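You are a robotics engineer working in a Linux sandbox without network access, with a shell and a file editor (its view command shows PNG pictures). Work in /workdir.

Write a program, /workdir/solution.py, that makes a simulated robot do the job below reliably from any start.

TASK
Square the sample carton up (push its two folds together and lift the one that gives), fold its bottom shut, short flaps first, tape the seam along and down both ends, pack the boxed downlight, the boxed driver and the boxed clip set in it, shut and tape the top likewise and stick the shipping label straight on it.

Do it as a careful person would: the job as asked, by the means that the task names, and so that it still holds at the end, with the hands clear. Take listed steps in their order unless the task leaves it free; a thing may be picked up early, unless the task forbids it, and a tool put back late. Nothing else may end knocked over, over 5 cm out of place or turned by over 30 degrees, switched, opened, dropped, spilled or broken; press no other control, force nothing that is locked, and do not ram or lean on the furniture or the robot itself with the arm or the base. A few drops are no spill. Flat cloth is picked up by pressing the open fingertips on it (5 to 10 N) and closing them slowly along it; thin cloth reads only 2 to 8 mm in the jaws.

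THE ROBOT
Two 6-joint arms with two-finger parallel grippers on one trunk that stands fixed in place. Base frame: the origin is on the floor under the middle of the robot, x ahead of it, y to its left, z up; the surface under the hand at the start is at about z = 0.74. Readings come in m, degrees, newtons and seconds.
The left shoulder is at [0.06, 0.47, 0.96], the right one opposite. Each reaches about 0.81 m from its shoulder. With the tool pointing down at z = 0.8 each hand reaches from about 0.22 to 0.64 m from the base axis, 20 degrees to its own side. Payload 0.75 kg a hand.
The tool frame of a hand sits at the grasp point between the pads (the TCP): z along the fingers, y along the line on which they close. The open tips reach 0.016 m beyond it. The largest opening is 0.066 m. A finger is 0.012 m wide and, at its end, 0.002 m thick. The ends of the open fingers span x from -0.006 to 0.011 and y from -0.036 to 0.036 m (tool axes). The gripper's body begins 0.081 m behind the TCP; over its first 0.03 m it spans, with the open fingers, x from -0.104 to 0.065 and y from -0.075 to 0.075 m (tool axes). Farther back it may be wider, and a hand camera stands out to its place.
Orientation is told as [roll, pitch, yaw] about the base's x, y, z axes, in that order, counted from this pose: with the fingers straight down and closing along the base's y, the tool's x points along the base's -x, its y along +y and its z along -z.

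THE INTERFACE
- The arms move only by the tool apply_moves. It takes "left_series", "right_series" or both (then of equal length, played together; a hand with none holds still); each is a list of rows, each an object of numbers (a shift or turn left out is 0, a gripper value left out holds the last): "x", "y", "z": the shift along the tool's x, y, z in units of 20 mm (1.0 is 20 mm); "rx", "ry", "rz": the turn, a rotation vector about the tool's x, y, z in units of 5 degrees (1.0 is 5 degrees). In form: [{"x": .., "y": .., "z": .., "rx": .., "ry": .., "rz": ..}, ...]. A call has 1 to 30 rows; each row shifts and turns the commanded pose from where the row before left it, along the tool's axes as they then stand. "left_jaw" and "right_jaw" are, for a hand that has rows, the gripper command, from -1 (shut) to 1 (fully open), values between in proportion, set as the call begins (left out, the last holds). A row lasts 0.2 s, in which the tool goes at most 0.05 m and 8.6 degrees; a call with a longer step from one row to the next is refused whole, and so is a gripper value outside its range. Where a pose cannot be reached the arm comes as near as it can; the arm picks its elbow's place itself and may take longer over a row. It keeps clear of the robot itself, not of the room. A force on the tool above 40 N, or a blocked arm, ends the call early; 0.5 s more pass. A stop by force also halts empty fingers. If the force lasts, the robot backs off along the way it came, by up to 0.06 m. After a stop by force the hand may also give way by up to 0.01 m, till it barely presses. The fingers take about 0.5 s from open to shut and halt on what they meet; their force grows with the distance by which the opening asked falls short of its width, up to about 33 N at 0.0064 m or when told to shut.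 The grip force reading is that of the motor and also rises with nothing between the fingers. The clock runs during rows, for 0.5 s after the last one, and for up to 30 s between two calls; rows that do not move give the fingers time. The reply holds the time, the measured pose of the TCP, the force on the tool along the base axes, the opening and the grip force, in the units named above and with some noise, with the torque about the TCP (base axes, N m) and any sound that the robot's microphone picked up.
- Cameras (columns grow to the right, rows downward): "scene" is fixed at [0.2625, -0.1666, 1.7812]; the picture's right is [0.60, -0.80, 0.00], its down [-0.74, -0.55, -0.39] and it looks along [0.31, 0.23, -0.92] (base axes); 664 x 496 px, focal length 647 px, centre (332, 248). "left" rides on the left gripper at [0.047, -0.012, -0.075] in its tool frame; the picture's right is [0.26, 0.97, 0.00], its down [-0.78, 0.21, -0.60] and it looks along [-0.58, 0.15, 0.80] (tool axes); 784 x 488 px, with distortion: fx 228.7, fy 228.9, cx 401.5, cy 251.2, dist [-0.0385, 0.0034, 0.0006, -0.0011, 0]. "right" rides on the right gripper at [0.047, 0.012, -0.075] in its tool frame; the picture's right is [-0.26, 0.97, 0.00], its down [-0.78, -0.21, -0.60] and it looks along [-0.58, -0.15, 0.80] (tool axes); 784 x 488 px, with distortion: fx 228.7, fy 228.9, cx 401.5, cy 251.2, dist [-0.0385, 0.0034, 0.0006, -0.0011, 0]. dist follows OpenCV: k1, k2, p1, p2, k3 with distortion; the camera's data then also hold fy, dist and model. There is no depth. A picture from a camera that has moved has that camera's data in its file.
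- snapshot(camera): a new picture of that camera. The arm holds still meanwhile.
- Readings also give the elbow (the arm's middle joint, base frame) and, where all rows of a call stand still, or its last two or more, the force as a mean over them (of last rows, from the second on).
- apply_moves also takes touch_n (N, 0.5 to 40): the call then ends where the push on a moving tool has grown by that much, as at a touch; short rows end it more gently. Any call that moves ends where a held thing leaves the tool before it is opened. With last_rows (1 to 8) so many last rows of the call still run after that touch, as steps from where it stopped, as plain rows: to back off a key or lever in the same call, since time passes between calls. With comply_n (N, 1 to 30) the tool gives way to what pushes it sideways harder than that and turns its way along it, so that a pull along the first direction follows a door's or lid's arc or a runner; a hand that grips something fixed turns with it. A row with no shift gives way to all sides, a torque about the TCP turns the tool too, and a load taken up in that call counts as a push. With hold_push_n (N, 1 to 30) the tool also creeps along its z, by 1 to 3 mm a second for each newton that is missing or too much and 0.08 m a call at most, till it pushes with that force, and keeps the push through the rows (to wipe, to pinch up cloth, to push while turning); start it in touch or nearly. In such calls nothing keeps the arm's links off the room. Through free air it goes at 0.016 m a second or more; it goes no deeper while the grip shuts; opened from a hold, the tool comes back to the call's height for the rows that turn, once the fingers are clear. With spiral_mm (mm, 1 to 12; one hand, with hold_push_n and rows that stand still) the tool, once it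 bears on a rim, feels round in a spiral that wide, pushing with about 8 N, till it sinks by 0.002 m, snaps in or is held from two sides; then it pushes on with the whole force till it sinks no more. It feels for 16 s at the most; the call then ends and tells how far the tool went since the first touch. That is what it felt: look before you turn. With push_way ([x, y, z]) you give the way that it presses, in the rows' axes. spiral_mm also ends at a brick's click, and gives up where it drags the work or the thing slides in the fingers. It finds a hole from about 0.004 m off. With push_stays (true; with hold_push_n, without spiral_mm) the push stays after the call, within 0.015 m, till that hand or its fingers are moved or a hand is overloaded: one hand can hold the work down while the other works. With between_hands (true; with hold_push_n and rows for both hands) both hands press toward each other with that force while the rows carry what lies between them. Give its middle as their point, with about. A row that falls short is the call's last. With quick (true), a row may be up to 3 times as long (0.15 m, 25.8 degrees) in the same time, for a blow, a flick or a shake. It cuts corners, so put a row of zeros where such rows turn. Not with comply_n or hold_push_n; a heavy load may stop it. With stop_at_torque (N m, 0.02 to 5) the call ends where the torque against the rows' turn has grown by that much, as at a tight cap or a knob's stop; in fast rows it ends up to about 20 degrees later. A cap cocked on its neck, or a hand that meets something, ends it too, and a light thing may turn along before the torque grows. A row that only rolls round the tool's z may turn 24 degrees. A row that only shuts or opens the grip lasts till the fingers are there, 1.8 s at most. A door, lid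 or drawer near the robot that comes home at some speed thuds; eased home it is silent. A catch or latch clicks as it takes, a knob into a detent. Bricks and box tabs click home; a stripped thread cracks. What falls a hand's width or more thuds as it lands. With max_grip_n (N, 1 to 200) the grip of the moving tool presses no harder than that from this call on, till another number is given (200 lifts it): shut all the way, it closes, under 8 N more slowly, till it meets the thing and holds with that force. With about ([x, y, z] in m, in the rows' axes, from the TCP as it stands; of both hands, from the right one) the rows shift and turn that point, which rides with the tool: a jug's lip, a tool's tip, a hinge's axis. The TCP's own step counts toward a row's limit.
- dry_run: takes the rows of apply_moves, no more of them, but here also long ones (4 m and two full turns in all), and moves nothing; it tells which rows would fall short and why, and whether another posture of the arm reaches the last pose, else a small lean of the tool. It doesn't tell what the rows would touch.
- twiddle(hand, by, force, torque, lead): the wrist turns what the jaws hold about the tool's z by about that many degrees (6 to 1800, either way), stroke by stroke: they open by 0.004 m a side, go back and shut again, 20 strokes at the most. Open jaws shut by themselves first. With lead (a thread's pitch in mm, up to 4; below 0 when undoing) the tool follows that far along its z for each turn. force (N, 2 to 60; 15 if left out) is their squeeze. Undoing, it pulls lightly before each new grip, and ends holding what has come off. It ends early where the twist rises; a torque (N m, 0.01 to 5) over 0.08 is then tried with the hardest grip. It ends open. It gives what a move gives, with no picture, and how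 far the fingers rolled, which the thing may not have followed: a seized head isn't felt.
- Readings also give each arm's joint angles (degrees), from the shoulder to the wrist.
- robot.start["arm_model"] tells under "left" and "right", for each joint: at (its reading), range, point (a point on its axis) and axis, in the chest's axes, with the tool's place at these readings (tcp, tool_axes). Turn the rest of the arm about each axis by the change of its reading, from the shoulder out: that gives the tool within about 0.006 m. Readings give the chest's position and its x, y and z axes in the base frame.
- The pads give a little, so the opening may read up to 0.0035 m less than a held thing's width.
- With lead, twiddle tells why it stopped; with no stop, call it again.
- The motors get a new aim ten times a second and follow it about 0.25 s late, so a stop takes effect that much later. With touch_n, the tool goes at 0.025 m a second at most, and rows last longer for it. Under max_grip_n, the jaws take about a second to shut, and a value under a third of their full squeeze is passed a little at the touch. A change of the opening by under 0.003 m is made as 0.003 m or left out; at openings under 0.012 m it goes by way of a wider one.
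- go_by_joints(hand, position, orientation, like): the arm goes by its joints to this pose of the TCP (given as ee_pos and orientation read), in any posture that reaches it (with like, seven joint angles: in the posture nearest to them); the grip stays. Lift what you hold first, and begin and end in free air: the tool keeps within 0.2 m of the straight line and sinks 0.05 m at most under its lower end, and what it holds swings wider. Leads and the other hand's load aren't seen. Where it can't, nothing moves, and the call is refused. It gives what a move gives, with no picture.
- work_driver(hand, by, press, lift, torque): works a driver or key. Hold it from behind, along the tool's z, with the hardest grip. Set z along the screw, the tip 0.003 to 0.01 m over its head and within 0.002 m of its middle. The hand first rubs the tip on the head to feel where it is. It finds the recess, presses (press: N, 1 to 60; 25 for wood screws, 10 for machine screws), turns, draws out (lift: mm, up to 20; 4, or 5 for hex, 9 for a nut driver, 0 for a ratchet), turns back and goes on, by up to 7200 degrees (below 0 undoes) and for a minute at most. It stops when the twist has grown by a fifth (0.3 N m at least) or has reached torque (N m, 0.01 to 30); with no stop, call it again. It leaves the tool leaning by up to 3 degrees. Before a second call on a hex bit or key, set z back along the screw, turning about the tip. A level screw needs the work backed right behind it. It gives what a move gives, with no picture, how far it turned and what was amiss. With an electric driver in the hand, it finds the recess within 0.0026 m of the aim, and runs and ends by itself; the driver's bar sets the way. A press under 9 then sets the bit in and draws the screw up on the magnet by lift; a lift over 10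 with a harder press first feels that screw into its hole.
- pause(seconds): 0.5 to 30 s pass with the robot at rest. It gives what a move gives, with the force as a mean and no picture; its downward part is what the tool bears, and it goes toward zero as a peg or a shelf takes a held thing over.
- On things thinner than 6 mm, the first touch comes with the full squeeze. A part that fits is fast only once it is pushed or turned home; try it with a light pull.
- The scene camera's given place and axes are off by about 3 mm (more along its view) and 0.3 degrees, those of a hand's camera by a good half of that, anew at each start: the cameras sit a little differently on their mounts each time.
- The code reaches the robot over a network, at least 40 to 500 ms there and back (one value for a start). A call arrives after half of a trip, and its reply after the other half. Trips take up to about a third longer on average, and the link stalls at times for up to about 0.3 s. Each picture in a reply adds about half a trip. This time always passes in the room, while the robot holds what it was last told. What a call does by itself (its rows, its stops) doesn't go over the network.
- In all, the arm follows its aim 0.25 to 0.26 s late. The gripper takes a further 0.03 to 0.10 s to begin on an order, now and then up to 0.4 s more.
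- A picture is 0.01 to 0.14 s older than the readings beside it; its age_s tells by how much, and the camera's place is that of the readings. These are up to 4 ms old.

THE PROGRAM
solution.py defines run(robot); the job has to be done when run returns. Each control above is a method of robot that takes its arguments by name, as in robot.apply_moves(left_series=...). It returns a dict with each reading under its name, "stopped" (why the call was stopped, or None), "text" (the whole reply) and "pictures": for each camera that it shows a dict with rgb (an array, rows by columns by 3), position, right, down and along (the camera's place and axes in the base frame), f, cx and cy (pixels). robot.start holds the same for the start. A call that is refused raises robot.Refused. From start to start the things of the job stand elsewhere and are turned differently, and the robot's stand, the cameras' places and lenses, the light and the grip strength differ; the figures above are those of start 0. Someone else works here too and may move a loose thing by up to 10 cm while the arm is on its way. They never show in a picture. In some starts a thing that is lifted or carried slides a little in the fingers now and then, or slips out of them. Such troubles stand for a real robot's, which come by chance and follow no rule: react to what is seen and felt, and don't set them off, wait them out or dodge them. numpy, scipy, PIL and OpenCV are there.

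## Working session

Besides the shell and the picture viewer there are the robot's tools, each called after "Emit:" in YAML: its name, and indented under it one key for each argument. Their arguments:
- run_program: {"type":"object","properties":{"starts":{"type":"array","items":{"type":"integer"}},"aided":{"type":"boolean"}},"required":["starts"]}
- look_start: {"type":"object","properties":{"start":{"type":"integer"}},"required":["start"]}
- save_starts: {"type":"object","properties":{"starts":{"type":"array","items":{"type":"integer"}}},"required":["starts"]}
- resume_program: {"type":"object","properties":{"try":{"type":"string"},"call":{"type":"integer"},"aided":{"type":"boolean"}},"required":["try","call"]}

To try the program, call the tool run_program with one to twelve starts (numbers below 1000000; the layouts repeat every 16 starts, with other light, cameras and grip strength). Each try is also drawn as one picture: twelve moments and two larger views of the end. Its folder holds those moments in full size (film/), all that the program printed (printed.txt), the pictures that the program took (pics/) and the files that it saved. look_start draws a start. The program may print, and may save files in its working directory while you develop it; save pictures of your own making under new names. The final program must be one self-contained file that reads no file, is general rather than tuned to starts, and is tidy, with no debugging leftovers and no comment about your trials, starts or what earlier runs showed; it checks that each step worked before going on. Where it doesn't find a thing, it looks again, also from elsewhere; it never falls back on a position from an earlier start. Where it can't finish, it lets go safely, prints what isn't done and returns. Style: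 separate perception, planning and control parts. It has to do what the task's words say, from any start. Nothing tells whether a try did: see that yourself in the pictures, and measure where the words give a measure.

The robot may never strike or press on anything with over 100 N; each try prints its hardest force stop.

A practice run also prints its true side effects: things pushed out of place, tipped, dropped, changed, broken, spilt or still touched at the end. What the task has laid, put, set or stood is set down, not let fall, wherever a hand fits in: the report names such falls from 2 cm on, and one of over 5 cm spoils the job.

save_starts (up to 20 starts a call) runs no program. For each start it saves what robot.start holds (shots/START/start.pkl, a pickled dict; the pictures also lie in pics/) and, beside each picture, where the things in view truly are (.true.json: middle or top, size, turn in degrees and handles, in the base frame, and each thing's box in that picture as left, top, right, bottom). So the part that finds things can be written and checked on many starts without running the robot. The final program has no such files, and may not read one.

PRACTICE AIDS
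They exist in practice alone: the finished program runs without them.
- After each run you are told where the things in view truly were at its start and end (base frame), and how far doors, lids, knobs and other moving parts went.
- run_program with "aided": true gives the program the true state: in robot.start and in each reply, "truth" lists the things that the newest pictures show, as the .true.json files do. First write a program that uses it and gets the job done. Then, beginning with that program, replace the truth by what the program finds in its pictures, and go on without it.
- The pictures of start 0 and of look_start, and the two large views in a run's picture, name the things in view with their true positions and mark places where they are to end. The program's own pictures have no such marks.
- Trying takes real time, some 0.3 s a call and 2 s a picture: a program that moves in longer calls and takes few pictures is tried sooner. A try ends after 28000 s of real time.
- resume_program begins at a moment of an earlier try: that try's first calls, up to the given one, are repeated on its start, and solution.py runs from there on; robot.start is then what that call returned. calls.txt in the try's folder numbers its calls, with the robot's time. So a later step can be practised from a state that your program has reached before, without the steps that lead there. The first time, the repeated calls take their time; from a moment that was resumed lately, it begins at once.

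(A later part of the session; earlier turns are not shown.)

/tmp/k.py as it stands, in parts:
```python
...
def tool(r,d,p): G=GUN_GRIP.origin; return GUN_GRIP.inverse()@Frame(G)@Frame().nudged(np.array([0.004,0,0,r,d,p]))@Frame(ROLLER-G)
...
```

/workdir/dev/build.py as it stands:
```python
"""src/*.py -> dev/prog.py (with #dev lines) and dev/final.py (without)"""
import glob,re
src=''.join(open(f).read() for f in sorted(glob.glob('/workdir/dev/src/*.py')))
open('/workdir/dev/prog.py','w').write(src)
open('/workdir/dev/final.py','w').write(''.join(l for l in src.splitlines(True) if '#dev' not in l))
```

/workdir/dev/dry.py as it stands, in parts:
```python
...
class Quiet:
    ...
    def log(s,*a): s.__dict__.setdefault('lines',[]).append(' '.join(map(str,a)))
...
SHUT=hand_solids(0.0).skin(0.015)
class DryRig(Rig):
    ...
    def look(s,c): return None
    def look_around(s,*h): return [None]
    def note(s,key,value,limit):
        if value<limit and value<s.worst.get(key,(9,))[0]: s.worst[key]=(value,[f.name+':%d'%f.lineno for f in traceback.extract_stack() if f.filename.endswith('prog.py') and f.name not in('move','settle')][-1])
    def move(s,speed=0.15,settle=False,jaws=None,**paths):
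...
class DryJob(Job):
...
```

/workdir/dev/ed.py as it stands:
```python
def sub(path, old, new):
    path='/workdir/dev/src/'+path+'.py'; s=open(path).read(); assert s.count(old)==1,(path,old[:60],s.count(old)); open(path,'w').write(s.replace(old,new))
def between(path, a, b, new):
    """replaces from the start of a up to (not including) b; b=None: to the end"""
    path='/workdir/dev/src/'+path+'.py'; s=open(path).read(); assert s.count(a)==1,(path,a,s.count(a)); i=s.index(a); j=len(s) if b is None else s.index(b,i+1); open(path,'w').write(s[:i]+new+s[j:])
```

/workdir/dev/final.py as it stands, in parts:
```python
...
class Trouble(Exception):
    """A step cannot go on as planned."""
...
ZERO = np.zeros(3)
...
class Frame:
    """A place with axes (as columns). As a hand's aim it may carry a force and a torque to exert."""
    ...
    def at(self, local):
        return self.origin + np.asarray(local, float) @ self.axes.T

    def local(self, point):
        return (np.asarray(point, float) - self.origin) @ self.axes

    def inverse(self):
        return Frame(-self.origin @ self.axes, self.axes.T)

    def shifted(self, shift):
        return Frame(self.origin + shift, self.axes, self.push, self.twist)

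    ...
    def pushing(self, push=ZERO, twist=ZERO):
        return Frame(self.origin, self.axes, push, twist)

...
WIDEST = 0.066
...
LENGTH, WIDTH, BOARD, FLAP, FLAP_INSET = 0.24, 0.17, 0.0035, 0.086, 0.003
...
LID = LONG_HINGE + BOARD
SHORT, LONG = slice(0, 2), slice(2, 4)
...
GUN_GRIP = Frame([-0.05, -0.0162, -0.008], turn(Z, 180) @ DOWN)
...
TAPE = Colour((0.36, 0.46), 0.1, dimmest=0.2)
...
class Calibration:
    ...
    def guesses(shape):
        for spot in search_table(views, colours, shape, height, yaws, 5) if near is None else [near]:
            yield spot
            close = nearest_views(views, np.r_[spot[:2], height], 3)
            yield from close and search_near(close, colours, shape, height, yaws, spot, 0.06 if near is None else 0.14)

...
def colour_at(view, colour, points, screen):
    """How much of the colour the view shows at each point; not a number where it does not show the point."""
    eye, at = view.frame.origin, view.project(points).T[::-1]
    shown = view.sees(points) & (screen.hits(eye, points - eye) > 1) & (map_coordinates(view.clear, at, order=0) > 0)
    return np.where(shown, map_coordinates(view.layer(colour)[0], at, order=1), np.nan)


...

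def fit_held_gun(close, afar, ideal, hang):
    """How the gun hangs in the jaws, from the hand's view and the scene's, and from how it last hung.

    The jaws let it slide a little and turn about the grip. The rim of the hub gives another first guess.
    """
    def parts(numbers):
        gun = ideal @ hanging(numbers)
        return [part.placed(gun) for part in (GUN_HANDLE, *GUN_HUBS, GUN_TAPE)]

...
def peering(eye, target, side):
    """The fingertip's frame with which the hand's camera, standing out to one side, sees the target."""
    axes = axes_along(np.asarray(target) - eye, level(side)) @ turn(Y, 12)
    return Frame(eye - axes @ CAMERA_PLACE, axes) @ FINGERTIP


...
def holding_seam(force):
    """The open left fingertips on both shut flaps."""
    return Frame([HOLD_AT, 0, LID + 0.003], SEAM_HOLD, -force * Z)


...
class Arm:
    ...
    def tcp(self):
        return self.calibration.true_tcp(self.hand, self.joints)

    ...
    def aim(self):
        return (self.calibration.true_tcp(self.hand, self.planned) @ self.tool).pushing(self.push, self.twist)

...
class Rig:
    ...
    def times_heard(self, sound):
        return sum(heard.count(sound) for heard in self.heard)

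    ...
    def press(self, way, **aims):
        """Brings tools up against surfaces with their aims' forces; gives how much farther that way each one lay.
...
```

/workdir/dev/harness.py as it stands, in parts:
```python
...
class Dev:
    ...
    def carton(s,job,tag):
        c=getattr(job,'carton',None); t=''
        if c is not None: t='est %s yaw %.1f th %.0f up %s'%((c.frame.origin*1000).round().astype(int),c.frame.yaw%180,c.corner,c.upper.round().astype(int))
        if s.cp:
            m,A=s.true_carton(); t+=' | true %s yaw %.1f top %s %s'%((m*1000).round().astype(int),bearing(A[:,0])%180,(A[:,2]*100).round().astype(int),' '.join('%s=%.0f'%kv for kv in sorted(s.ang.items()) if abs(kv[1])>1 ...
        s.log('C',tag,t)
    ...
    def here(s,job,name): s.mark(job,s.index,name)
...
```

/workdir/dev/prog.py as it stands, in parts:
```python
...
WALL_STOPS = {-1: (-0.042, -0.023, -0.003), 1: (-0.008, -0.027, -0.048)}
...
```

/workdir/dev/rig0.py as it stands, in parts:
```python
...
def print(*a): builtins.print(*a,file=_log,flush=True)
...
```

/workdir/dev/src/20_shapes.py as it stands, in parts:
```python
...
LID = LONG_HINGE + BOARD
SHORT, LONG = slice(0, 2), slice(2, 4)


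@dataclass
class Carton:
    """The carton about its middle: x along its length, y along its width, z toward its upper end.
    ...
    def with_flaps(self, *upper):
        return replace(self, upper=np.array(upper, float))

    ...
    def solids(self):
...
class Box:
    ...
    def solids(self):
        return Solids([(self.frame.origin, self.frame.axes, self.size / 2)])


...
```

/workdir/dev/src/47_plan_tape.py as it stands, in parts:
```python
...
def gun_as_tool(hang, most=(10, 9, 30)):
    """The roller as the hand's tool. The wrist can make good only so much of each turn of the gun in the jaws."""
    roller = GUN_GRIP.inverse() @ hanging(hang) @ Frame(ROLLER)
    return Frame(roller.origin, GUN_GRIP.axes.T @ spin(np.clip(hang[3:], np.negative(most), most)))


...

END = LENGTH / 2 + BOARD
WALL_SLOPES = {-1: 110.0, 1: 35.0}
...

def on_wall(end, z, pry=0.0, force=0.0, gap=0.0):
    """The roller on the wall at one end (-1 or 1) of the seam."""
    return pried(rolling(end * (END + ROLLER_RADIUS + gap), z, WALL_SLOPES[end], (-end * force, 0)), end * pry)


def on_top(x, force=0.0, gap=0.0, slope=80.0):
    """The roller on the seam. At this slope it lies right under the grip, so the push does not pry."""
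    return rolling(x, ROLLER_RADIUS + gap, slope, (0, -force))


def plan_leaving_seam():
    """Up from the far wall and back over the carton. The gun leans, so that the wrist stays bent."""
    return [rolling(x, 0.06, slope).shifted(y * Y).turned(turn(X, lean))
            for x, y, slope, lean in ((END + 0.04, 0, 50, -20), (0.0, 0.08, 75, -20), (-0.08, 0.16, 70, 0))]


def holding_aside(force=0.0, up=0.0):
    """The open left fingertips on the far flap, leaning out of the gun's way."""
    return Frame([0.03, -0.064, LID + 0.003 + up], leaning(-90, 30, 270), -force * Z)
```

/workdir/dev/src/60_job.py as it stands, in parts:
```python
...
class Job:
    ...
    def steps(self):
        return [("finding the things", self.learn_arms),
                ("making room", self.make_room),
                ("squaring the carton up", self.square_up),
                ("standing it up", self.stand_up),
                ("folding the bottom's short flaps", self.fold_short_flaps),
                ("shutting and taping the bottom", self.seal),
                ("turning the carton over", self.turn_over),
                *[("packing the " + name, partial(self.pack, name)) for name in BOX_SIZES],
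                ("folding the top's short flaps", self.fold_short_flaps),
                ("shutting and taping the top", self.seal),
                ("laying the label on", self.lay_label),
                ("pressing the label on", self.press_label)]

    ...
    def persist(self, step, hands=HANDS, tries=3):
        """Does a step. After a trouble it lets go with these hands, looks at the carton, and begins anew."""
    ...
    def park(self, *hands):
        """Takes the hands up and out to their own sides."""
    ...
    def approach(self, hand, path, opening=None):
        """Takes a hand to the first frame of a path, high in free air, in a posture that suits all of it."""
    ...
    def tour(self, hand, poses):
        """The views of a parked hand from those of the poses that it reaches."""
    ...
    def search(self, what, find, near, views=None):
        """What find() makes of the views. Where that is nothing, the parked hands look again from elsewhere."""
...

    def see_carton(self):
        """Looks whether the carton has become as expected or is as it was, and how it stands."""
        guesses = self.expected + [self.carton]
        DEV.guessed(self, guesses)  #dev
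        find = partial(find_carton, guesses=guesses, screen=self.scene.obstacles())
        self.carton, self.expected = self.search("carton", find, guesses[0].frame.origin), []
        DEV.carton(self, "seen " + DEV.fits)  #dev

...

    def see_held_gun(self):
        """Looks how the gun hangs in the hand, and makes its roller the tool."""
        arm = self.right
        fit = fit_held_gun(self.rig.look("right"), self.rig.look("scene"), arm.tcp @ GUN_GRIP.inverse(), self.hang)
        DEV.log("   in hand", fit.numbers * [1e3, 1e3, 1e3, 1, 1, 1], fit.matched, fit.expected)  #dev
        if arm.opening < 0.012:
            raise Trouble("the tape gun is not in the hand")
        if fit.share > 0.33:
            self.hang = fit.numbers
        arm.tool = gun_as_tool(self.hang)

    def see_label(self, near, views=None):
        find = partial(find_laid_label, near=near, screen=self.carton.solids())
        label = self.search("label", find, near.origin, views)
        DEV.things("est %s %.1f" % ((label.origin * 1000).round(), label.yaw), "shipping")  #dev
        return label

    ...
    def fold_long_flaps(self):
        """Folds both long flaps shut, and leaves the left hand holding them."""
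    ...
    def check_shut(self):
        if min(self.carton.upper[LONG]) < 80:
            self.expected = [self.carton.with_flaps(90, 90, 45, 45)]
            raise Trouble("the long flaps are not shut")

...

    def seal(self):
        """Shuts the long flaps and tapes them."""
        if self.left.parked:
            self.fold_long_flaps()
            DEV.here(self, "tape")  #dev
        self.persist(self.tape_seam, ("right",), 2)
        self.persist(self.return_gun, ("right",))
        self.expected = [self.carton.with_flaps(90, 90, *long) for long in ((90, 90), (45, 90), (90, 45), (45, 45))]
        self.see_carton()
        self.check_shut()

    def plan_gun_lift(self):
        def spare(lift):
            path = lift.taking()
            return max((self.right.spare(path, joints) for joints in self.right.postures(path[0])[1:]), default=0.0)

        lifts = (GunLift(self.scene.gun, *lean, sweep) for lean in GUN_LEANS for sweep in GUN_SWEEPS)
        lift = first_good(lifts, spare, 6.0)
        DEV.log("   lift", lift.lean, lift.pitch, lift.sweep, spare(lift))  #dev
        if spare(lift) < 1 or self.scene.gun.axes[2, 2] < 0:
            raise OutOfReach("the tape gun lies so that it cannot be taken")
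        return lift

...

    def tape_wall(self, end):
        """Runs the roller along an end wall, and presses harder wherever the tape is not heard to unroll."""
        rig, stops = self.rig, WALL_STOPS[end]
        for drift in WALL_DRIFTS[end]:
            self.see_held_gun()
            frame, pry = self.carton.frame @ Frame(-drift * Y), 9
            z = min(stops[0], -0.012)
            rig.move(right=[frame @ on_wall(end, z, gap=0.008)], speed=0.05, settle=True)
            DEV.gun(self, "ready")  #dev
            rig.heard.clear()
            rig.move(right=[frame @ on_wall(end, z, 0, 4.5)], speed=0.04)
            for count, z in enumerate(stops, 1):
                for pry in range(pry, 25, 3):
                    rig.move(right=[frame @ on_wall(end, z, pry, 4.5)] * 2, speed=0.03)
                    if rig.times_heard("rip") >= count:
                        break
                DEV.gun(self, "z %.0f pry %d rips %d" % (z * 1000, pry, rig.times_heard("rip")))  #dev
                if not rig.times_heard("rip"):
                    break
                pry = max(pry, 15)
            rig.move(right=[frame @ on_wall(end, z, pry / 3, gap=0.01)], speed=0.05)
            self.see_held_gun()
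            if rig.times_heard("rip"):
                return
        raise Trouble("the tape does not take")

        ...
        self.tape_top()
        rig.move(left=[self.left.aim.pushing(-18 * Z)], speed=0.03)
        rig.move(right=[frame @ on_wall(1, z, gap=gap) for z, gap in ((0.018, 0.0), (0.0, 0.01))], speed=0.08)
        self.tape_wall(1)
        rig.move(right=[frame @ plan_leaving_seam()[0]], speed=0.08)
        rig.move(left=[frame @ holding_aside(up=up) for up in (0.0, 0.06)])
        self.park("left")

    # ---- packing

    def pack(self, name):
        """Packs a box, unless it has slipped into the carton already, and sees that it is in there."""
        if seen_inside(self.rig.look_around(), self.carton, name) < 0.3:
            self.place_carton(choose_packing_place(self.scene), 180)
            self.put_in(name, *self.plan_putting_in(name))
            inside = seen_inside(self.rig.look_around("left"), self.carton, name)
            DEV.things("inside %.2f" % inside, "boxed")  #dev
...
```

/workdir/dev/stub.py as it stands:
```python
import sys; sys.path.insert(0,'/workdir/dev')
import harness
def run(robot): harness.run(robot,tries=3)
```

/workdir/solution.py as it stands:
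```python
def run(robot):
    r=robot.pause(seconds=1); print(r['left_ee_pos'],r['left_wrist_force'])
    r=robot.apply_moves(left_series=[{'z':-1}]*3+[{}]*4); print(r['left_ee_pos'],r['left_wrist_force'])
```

```bash
cd /workdir; cp -r dev/src dev/src_094; cat > /tmp/e.py <<'E'
from ed import *
between('47_plan_tape','END = LENGTH / 2 + BOARD','def on_wall','''WALL_SLOPES = {FAR_END: 110.0, NEAR_END: 35.0}
# Heights on an end wall: where the roller is first pressed on, and between which it then runs.
WALL_RUNS = {FAR_END: (-0.04, -0.051, -0.013), NEAR_END: (-0.018, -0.013, -0.056)}
# How far the roller wanders sideways at the first, second and third press, as the handle shifts in the jaws.
WALL_DRIFTS = {FAR_END: (-0.005, -0.003, -0.003), NEAR_END: (0.008, 0.0, 0.0)}


''')
sub('47_plan_tape','''    """The roller on the wall at one end (-1 or 1) of the seam."""''','''    """The roller on the wall at one end of the seam."""''')
open('dev/src/47_plan_tape.py','a').write('''

def plan_end_views(carton, end):
    """Poses from which the hand at that end of the seam sees the tape on the wall and on the top."""
    eyes = [carton.frame.at([end * out, -end * aside, LID + up]) for out, aside, up in ((0.26, 0.17, 0.15), (0.24, 0.07, 0.14))]
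    return [peering(eye, carton.frame.at([end * END, 0.0, LID]), 120 + 45 * end) for eye in eyes]
''')
sub('20_shapes','SHORT, LONG = slice(0, 2), slice(2, 4)\n','''SHORT, LONG = slice(0, 2), slice(2, 4)
# The seam runs along x over the shut flaps, and down the wall at each END.
END = LENGTH / 2 + BOARD
SEAM_PARTS = FAR_END, TOP, NEAR_END = -1, 0, 1
''')
sub('30_perception','def fit_held_gun(','''def seam_spots(part):
    """Points along the middle of a part of the seam, in the carton's frame."""
    if part == TOP:
        return np.array([[x, 0.0, LID + 0.001] for x in np.arange(-0.11, 0.111, 0.01)])
    return np.array([[part * (END + 0.001), 0.0, LID - down] for down in (0.0135, 0.0335, 0.0535)])


def bare_parts(views, carton):
    """The parts of the seam with a spot that some view shows, and none shows in the tape's colour."""
    def taped(view, spots):
        across = [colour_at(view, TAPE, carton.frame.at(spots + y * Y), carton.solids()) for y in (-0.012, -0.007, 0.007, 0.012)]
        return np.median(across, 0)

    shares = {part: np.fmax.reduce([taped(view, seam_spots(part)) for view in views]) for part in SEAM_PARTS}
    DEV.log("   seam", *[np.nan_to_num(shares[part] * 100, nan=-1).astype(int) for part in SEAM_PARTS])  #dev
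    return [part for part in SEAM_PARTS if (shares[part] < 0.6).any()]


def fit_held_gun(''')
sub('60_job','''    def see_carton(self):''','''    def see_carton(self, views=None):''')
sub('60_job','''self.search("carton", find, guesses[0].frame.origin), []''','''self.search("carton", find, guesses[0].frame.origin, views), []''')
between('60_job','    def see_held_gun(self):','    def see_label','''    def see_hang(self, pry=0.0):
        """How the gun hangs in the hand now; it is thought to be turned so much farther than it was."""
        arm, guess = self.right, self.hang + np.r_[ZERO, pry * Z]
        fit = fit_held_gun(self.rig.look("right"), self.rig.look("scene"), arm.tcp @ GUN_GRIP.inverse(), guess)
        DEV.log("   pressed" if pry else "   in hand", fit.numbers * [1e3, 1e3, 1e3, 1, 1, 1], fit.matched, fit.expected)  #dev
        if arm.opening < 0.012:
            raise Trouble("the tape gun is not in the hand")
        return fit.numbers if fit.share > 0.33 else guess

    def see_held_gun(self):
        """Looks how the gun hangs in the hand, and makes its roller the tool."""
        self.hang = self.see_hang()
        self.right.tool = gun_as_tool(self.hang)

    def see_seam(self):
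        """Sees to it that the flaps stay shut by themselves, and gives the parts of the seam that are bare."""
        views = self.rig.look_around()
        self.see_carton(views)
        self.check_shut()
        for hand, end in (("right", FAR_END), ("left", NEAR_END)):
            views += self.tour(hand, plan_end_views(self.carton, end))
        return bare_parts(views, self.carton)

''')
between('60_job','    def seal(self):','    def plan_gun_lift','''    def seal(self):
        """Shuts the long flaps and tapes them, and tapes again what is then seen to be bare."""
        if min(self.carton.upper[LONG]) < SHUT:
            self.fold_long_flaps()
            DEV.here(self, "tape")  #dev
        bare = self.see_seam() if self.left.parked else SEAM_PARTS
        for _ in range(3):
            if bare:
                self.tape_seam(bare)
                bare = self.see_seam()
                DEV.here(self, "again %s" % bare) if bare else None  #dev
        if bare:
            print("Not done: some of a seam is still bare")

''')
sub('60_job','''        if min(self.carton.upper[LONG]) < 80:
            self.expected''','''        if min(self.carton.upper[LONG]) < SHUT:
            self.expected''')
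sub('20_shapes','SHORT, LONG = slice(0, 2), slice(2, 4)\n','SHORT, LONG, SHUT = slice(0, 2), slice(2, 4), 80\n')
between('60_job','    def tape_wall(self, end):','    # ---- packing','''    def press_on_wall(self, frame, end, z):
        """Sets the roller on an end wall, and pries till the tape is heard or the gun is felt to bear hard."""
        rig, arm = self.rig, self.right
        rig.move(right=[frame @ on_wall(end, z, gap=0.008)], speed=0.05, settle=True)
        DEV.gun(self, "ready")  #dev
        rig.heard.clear()
        free = arm.torque
        rig.move(right=[frame @ on_wall(end, z, 0, 4.5)], speed=0.04)
        for pry in range(9, 22, 3):
            rig.move(right=[frame @ on_wall(end, z, pry, 4.5)] * 2, speed=0.03)
            if rig.times_heard("rip") or abs((arm.torque - free) @ arm.tcp.axes[:, 2]) > 0.85:
                break
        DEV.gun(self, "z %.0f pry %d rips %d" % (z * 1000, pry, rig.times_heard("rip")), ())  #dev
        return pry

    def tape_wall(self, end):
        """Presses the roller on an end wall, anew if it is seen to wander off, and runs it along that wall."""
        rig, (first, *run) = self.rig, WALL_RUNS[end]
        for tried, drift in enumerate(WALL_DRIFTS[end], 1):
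            self.see_held_gun()
            frame, stops = self.carton.frame @ Frame(-drift * Y), [first]
            pry = self.press_on_wall(frame, end, first)
            roller = self.right.tcp @ gun_as_tool(self.see_hang(-0.75 * end * pry))
            _, aside, height = self.carton.frame.local(roller.origin) - LID * Z
            DEV.gun(self, "seen %.0f %.0f" % (aside * 1000, height * 1000), ())  #dev
            if height < 0 and (abs(aside) < 0.011 or tried == 3):
                stops = [z + np.clip(first - height, -0.008, 0.008) for z in run]
                for z in stops:
                    rig.move(right=[frame @ on_wall(end, z, max(pry, 15), 4.5)] * 3, speed=0.025)
                    DEV.gun(self, "run %.0f rips %d" % (z * 1000, rig.times_heard("rip")))  #dev
            rig.move(right=[frame @ on_wall(end, stops[-1], 5, gap=0.01)], speed=0.05)
            if len(stops) > 1:
                return

    def land_on_top(self):
        """Presses the roller on the seam close to its far end, and gives the carton's frame as it is felt."""
        rig, frame = self.rig, self.carton.frame
        for inside in (0.016, 0.028):
            rig.move(right=[frame @ on_top(-END - 0.018, gap=0.012, slope=95), frame @ on_top(inside - END, gap=0.012)], speed=0.08)
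            self.see_held_gun()
            rig.move(right=[frame @ on_top(inside - END, gap=0.008)], speed=0.05, settle=True)
            lower = rig.press(-Z, right=frame @ on_top(inside - END, 9))["right"]
            DEV.gun(self, "on top %.0f" % (lower * 1000))  #dev
            if lower < 0.012:
                return frame.shifted(-lower * Z)
        raise Trouble("the roller slips off the carton's edge")

    def tape_top(self):
        """Runs the roller along the seam. The left hand gives way to it once the tape holds the flaps."""
        rig, arm, frame = self.rig, self.right, self.carton.frame
        rig.heard.clear()  #dev
        seam = self.land_on_top()
        rig.move(right=[seam @ on_top(-0.04, 9)], speed=0.03)
        DEV.gun(self, "third rips %d" % rig.times_heard("rip"))  #dev
        rig.move(left=[frame @ holding_seam(0).shifted([0.01, 0, 0.02]), frame @ holding_aside(up=0.02)], settle=True)
        rig.press(-Z, left=frame @ holding_aside(8))
        rig.move(right=[seam @ on_top(END - 0.04, 9)], speed=0.03)
        height = arm.aim.origin[2]
        self.see_held_gun()
        seam = seam.shifted(Z * (arm.aim.origin[2] - height))
        rig.move(right=[seam @ on_top(END - 0.002, 9)], speed=0.03)
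        DEV.gun(self, "end rips %d" % rig.times_heard("rip"))  #dev
        rig.move(right=[frame @ on_top(END - 0.002, gap=0.01)], speed=0.05)

    def hold_seam(self):
        frame = self.carton.frame
        way = [frame @ holding_seam(0).shifted(up * Z) for up in (0.09, 0.015)]
        self.approach("left", way + [frame @ holding_aside()], WIDEST)
        self.rig.move(left=way[1:], settle=True)
        self.rig.press(-Z, left=frame @ holding_seam(13))

    def tape_seam(self, parts):
        """Runs the gun up the far end, along the top and down the near end, but past ends that are not named."""
        rig = self.rig
        if self.left.parked:
            self.hold_seam()
        self.persist(self.take_gun, ("right",))
        frame = self.carton.frame
        self.expected = [self.carton.with_flaps(90, 90, *long) for long in ((90, 90), (45, 90), (90, 45), (45, 45))]
        rig.move(right=[frame @ on_wall(FAR_END, 0.03, gap=0.04)])
        if FAR_END in parts:
            rig.move(right=[frame @ on_wall(FAR_END, -0.04, gap=0.015)])
            self.tape_wall(FAR_END)
        self.tape_top()
        if NEAR_END in parts:
            rig.move(left=[self.left.aim.pushing(-18 * Z)], speed=0.03)
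            rig.move(right=[frame @ on_wall(NEAR_END, z, gap=gap) for z, gap in ((0.018, 0.0), (0.0, 0.01))], speed=0.08)
            self.tape_wall(NEAR_END)
        rig.move(right=[frame @ plan_leaving_seam()[0]], speed=0.08)
        rig.move(left=[frame @ holding_aside(up=up) for up in (0.0, 0.06)])
        self.park("left")
        self.persist(self.return_gun, ("right",))

''')
sub('60_job','''                ("pressing the label on", self.press_label)]''','''                ("pressing the label on", self.press_label),
                ("putting the tape gun back", self.return_gun)]''')
E
./py /tmp/e.py; python3 dev/build.py; cat dev/dry.py; cat dev/dryall.sh; sed -n '/def place_carton/,/# ---- the flaps/p' dev/src/60_job.py
```

```text
"""Runs the job with a perfect robot and expected states: checks reach, joint limits and clearance on the 16 layouts."""
import sys; sys.path.insert(0,'/workdir/dev')
from prog import *
import prog,json,glob,pickle,cmodel,traceback,time
np.set_printoptions(suppress=True,linewidth=220,precision=2)
class Quiet:
    def __getattr__(s,n): return lambda *a,**k:None
    def log(s,*a): s.__dict__.setdefault('lines',[]).append(' '.join(map(str,a)))
def layout(k):
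    T=json.load(open('/workdir/dev/layouts.json'))[str(k)]; c=T['sample carton']; yaw=c['yaw']+180
    flat=np.r_[np.array(c['centre'][:2])-level(yaw)[:2]*0.085,yaw]
    g=T['red tape gun']; l=T['shipping label']; f=T['leaflet']; front={0:.28,12:.28,6:.23,15:.23}.get(k,.18)+0.008
    return flat,Scene(front,{7:.4,6:.45}.get(k,.5),standing(*f['centre'][:2],TABLE,f['yaw']+90)@Frame([-0.092,0,0]),standing(*l['centre'],l['yaw']+90),lying_gun(*g['centre'][:2],g['yaw']),{n:lying_box(BOX_SIZES[n],*T['boxed '+n]['centre'][:2],T['boxed '+n]['yaw']) for n in BOX_SIZES})
SHUT=hand_solids(0.0).skin(0.015)
class DryRig(Rig):
    def __init__(s):
        s.calibration=Calibration(); s.heard=[]; s.at_rest=True; s.time=0; r={}
        for h in HANDS:
            t=Posture(h,PARKED).tcp; r.update({h+'_ee_pos':t.origin,h+'_orientation':Rotation.from_matrix(t.axes@DOWN).as_euler('xyz',degrees=True),h+'_joint angles':np.insert(PARKED,2,0),h+'_opening':WIDEST,h+'_wrist_force':ZERO,h+'_ft_torque':ZERO})
        s.arms={h:Arm(h,s.calibration,r) for h in HANDS}; s.left,s.right=s.arms.values(); s.worst={}; s.holding={}
    def call(s,name,**k):
        for a in s.arms.values():
            a.joints=a.planned
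            if a.hand+'_jaw' in k: a.opening=(k[a.hand+'_jaw']+1)/2*WIDEST
        s.time+=k.get('seconds',0.5)+0.2*len(k.get('left_series',k.get('right_series',[])))
        return {'stopped':None}
    def grip(s,hand,opening):
        a=s.arms[hand]; a.opening=opening; s.holding.pop(hand,None)
        if opening<0.01:
            tip=(a.tcp@FINGERTIP).origin[None]; sc=s.job.scene
            for n,b in sc.boxes.items():
                if b.solids().distance(tip)[0]<0.003: a.opening=b.size[1]; s.holding[hand]=n
            if GUN_HANDLE.placed(sc.gun).distance(tip)[0]<0.012: a.opening=0.019; s.holding[hand]='gun'
            if hand not in s.holding and a.opening==0: a.opening=0.002
        return a.opening
    def look(s,c): return None
    def look_around(s,*h): return [None]
    def note(s,key,value,limit):
        if value<limit and value<s.worst.get(key,(9,))[0]: s.worst[key]=(value,[f.name+':%d'%f.lineno for f in traceback.extract_stack() if f.filename.endswith('prog.py') and f.name not in('move','settle')][-1])
    def move(s,speed=0.15,settle=False,jaws=None,**paths):
        arms=[s.arms[h] for h in paths]; dense=densify([[a.aim]+list(paths[a.hand]) for a in arms],0.02); sc=s.job.scene
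        C={a.hand:a.course(f) for a,f in zip(arms,dense)}
        for i in range(len(dense[0])):
            q={h:C[h][i] if h in C else s.arms[h].planned for h in HANDS}; op={h:(jaws or {}).get(h,s.arms[h].opening) for h in HANDS}
            sk={h:Posture(h,q[h]).tcp.at(OPEN_HAND if op[h]>0.03 else SHUT) for h in HANDS}
            for h in C:
                s.note(h[0]+' joint',joint_margin(q[h])/1000,0.004); s.note(h[0]+' sing',abs(q[h][4])/1000,0.006)
                body=sk[h][(OPEN_HAND if op[h]>0.03 else SHUT)[:,2]<-0.025]; s.note(h[0]+' table',body[:,2].min()-TABLE,0.008)
                s.note(h[0]+' fixt',sc.fixtures().distance(body).min(),0.012)
                tip=(Posture(h,q[h]).tcp@FINGERTIP).origin[None]
                for n,S in [('gun',GUN_BULK.placed(sc.gun))]+[(n,b.solids()) for n,b in sc.boxes.items()]:
                    if s.holding.get(h)!=n and n not in s.holding.values() and not (op[h]>0.03 and S.distance(tip)[0]<0.05): s.note(h[0]+' '+n,S.distance(sk[h]).min(),0.006)
                if s.watch_carton: s.note(h[0]+' carton',s.job.carton.solids().distance(body).min(),0.004)
            s.held(q,sk,op)
            if norm(sk['left'][0]-sk['right'][0])<0.45: s.note('hands',arm_solids('left',q['left'],op['left']).distance(sk['right']).min(),0.015)
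        Rig.move(s,speed,False,jaws,**paths)
class DryJob(Job):
    def __init__(s,k):
        s.rig=DryRig(); s.rig.job=s; s.rig.watch_carton=False; s.left,s.right=s.rig.left,s.rig.right; s.flat,s.scene=layout(k); s.carton=flat_carton(*s.flat); s.expected=[]; s.gun_home=None; s.extra_init()
    def extra_init(s): pass
    def learn_arms(s): pass
    def see_flat_carton(s): return np.r_[s.carton.frame.origin[:2],s.carton.frame.yaw]
    def see_carton(s): s.carton,s.expected=(s.expected+[s.carton])[0],[]
    def persist(s,step,*a): return step()
    def see_box(s,name,*a,**k): return s.scene.boxes[name]
    def transfer(s,hand,name,grip,spot): s.notes.append('%s:%s'%(hand[0],name[:3])); Job.transfer(s,hand,name,grip,spot)
    def approach(s,*a,**k):
        s.rig.watch_carton=True; Job.approach(s,*a,**k); s.rig.watch_carton=False
exec(open('/workdir/dev/dry_more.py').read())
if __name__=='__main__':
    only=sys.argv[2].split(',') if len(sys.argv)>2 else None
    for k in (range(16) if len(sys.argv)<2 or sys.argv[1]=='all' else map(int,sys.argv[1].split(','))):
        prog.DEV=Quiet(); job=DryJob(k); job.notes=[]; out=''; t0=time.time()
        for words,step in job.steps():
            job.rig.worst={}; prog.DEV.lines=[]
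            try: step()
            except Trouble as e: out+='\n    FAIL %s: %s %s %s'%(words,e,[f.name+':%d'%f.lineno for f in traceback.extract_tb(e.__traceback__)][1:4],prog.DEV.lines[-2:]); break
            finally:
                if job.rig.worst and (only is None or any(o in words for o in only)): out+='\n    '+words+': '+', '.join('%s %.0f (%s)'%(n,v*1000,w) for n,(v,w) in job.rig.worst.items())
        print(k,'work',job.work*1000,' '.join(job.notes),'%.0fs/%.0fs'%(job.rig.time,time.time()-t0),out)
#!/bin/bash
cd /workdir; (./py dev/dry.py 0,1,2,3,4,5,6,7 > /tmp/d1.txt 2>&1 &  ./py dev/dry.py 8,9,10,11,12,13,14,15 > /tmp/d2.txt 2>&1; wait); cat /tmp/d1.txt /tmp/d2.txt | grep -E "FAIL|Error|File" | cut -c1-330;  cat /tmp/d1.txt /tmp/d2.txt | grep -oE "[a-zA-Z]+( [a-z]+)* -?[0-9]+ \([a-z_]+" | awk '{k=$0; sub(/ -?[0-9]+ /," ",k); v=$(NF-1); if(!(k in m)||v<m[k])m[k]=v; n[k]++} END{for(k in m)print k")",m[k],"x"n[k]}' | sort | tr '\n' ';'
    def place_carton(self, place, yaw):
        """Pinches a long flap and draws the upright carton over the table, unless it already stands there."""
        rig = self.rig
        for _ in range(3):
            start = self.carton.frame
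            goal = standing(*place, start.origin[2], yaw)
            if norm(start.offset_to(goal) / ([0.02] * 3 + [7] * 3)) < 1:
                return
            path = first_good((plan_drag(start, goal, *pinch) for pinch in PINCHES), self.right.best_spare, 8.0)
            self.approach("right", path, 0.04)
            rig.move(right=path[1:2], speed=0.08, settle=True)
            self.expected = [replace(self.carton, frame=start.blend(goal, share)) for share in (1, 0.5)]
            rig.grip("right", 0.0)
            rig.move(right=path[1:-1], speed=0.04)
            rig.grip("right", 0.04)
            rig.move(right=path[-1:])
            self.park("right")
            self.see_carton()
        raise Trouble("the carton cannot be drawn to its place")

    # ---- the flaps
```

```bash
cd /workdir; cat > /tmp/e.py <<'E'
from ed import *
sub('60_job','''        self.persist(self.take_gun, ("right",))
        frame = self.carton.frame
        self.expected = [self.carton.with_flaps(90, 90, *long) for long in ((90, 90), (45, 90), (90, 45), (45, 45))]
''','''        try:
            self.persist(self.take_gun, ("right",))
        finally:
            self.expected = [self.carton.with_flaps(90, 90, *long) for long in ((90, 90), (45, 90), (90, 45), (45, 45))]
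        frame = self.carton.frame
''')
E
./py /tmp/e.py; python3 dev/build.py; cat dev/dry_more.py
```

```text
import os
GUN_SKIN=GUN_BULK.skin(0.015); HANG=eval(os.environ.get('HANG','[(-6,1,0),(0,9,5),(0,12,-20)]'))
def see_held_gun(s):
    r,d,p=HANG[min(s.pries,2)]; G=GUN_GRIP.origin
    s.hang=np.array([0.007*s.pries,0,0,r,d,p]); s.right.tool=gun_as_tool(s.hang)
def see_gun(s,*a): s.pries=0; return s.scene.gun
def tape_wall(s,end):
    a,b=WALL_STOPS[end][::2]
    F=s.carton.frame; s.see_held_gun(); s.rig.move(right=[F@on_wall(end,a,gap=0.006),F@on_wall(end,a,14,4.5),F@on_wall(end,b,17,4.5),F@on_wall(end,b,5,gap=0.01)]); s.pries+=1; s.see_held_gun()
DryJob.seat_gun=lambda s:None
DryJob.see_held_gun,DryJob.see_gun,DryJob.tape_wall=see_held_gun,see_gun,tape_wall
def held(s,q,sk,op):
    if s.holding.get('right')=='gun' and s.right.weight and s.right.tool is not FINGERTIP:
        sc=s.job.scene; P=(Posture('right',q['right']).tcp@s.right.tool@Frame(-ROLLER)).at(GUN_SKIN)
        s.note('G fixt',sc.obstacles(but='gun').distance(P).min(),0.012); s.note('G left',arm_solids('left',q['left'],op['left']).distance(P).min(),0.015)
        if norm(P.mean(0)[:2]-s.job.carton.frame.origin[:2])>0.36 or 1: s.note('r carton',s.job.carton.solids().distance(sk['right']).min(),0.01)
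DryRig.held=held
_pack=Job.put_in
def put_in(s,name,*p):
    s.rig.watch_carton=True; _ap=s.approach; s.approach=lambda *a,**k:Job.approach(s,*a,**k); _pack(s,name,*p); s.carton.inside=name; s.rig.watch_carton=False; del s.approach
DryJob.put_in=put_in
prog.seen_inside=lambda views,carton,name:1.0*(getattr(carton,'inside',None)==name)
FROM=os.environ.get('SKIP')
if FROM: DryJob.return_gun=lambda s:None; DryJob.tape_seam=lambda s:(s.rig.move(left=[s.left.aim.pushing().shifted(0.06*Z)]),s.park('left'))
DryJob.see_label=lambda s,near,*a:near
prog.fit_held_label=lambda views,held,droops,screen:held
_lab=Job.lay_label
def lay_label(s):
    s.rig.watch_carton=True; s.approach=lambda *a,**k:Job.approach(s,*a,**k); _lab(s); s.rig.watch_carton=False; del s.approach; s.notes+=[l for l in prog.DEV.lines if 'label grip' in l]
DryJob.lay_label=lay_label
if os.environ.get('LABEL'):
    def only_label(s):
        s.work=choose_work_place(s.scene); s.scene.boxes={}; s.carton=upright_carton(*s.work,SEAM,90,[90]*4,True)
    DryJob.steps=lambda s:[('',lambda:only_label(s)),('label',s.lay_label),('press',s.press_label)]
_held=held
def held2(s,q,sk,op):
    _held(s,q,sk,op)
    for h in HANDS:
        a=s.arms[h]
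        if a.load in BOX_SIZES:
            sc=s.job.scene; F=Posture(h,q[h]).tcp@FINGERTIP@s.job.box_grip.inverse(); P=Box(F,sc.boxes[a.load].size).solids().skin(0.02)
            if F.origin[2]>TABLE+0.065: s.note('B '+'near',sc.obstacles(but=a.load).distance(P).min(),0.035)
DryRig.held=held2
```

```bash
cd /workdir; python3 - <<'E'
s=open('dev/dry_more.py').read()
s=s.replace("    a,b=WALL_STOPS[end][::2]\n","    a,b=WALL_RUNS[end][1:]\n").replace("s.pries+=1; s.see_held_gun()\n","s.pries+=1\n")
s+='''
def see_seam(s):
    s.see_carton()
    for hand,end in (("right",FAR_END),("left",NEAR_END)):
        P=plan_end_views(s.carton,end); s.rig.watch_carton=True; n=len(s.tour(hand,P)); s.rig.watch_carton=False; s.rig.note('views '+hand,n/1000,0.002)
    s.seen=getattr(s,'seen',0)+1
    return [[],[TOP],[FAR_END,TOP,NEAR_END],[]][s.seen%3 if os.environ.get('AGAIN') else 0]
DryJob.see_seam=see_seam
DryJob.see_carton=lambda s,views=None:setattr(s,'carton',(s.expected+[s.carton])[0]) or setattr(s,'expected',[])
'''
open('dev/dry_more.py','w').write(s)
E
(AGAIN=1 ./py dev/dry.py 0,5 taping > /tmp/d1.txt 2>&1 & AGAIN=1 ./py dev/dry.py 2,4 taping > /tmp/d2.txt 2>&1; wait); cat /tmp/d1.txt /tmp/d2.txt | cut -c1-400
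```

```text
0 work [418. -39.] l:dri    label grip LabelGrip(pitch=16, skew=15) 1.2440047239907857 1406s/45s 
    shutting and taping the bottom: hands 4 (press:2024), G left 10 (tape_top:2712), r sing 6 (tape_top:2720)
    shutting and taping the top: hands 4 (press:2024), G left 10 (tape_top:2712)
5 work [385.  11.] l:dow    label grip LabelGrip(pitch=34, skew=15) 1.0676548500154623 1403s/41s 
    shutting and taping the bottom: hands 4 (press:2024), G left 10 (tape_top:2712), r sing 5 (tape_top:2714)
    shutting and taping the top: hands 4 (press:2024), l fixt 8 (bend_far_flap:2537), G fixt 7 (tape_seam:2742), G left 10 (tape_top:2712)
2 work [385. -40.] l:dow l:cli r:dri l:dri    label grip LabelGrip(pitch=16, skew=0) 1.9294662270170717 1457s/48s 
    shutting and taping the bottom: hands 4 (press:2024), G left 10 (tape_top:2712)
    shutting and taping the top: hands 4 (press:2024), l fixt 8 (bend_far_flap:2534), G left 10 (tape_top:2712)
4 work [385. -40.] l:dow l:dri    label grip LabelGrip(pitch=16, skew=15) 1.2440047239907877 1442s/42s 
    shutting and taping the bottom: hands 4 (press:2024), G left 10 (tape_top:2712)
    shutting and taping the top: hands 4 (press:2024), l fixt 8 (bend_far_flap:2534), G fixt 11 (tape_seam:2742), G left 10 (tape_top:2712)
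```

```bash
cd /workdir; cp dev/stub.py solution.py
```

```text
(no output)
```

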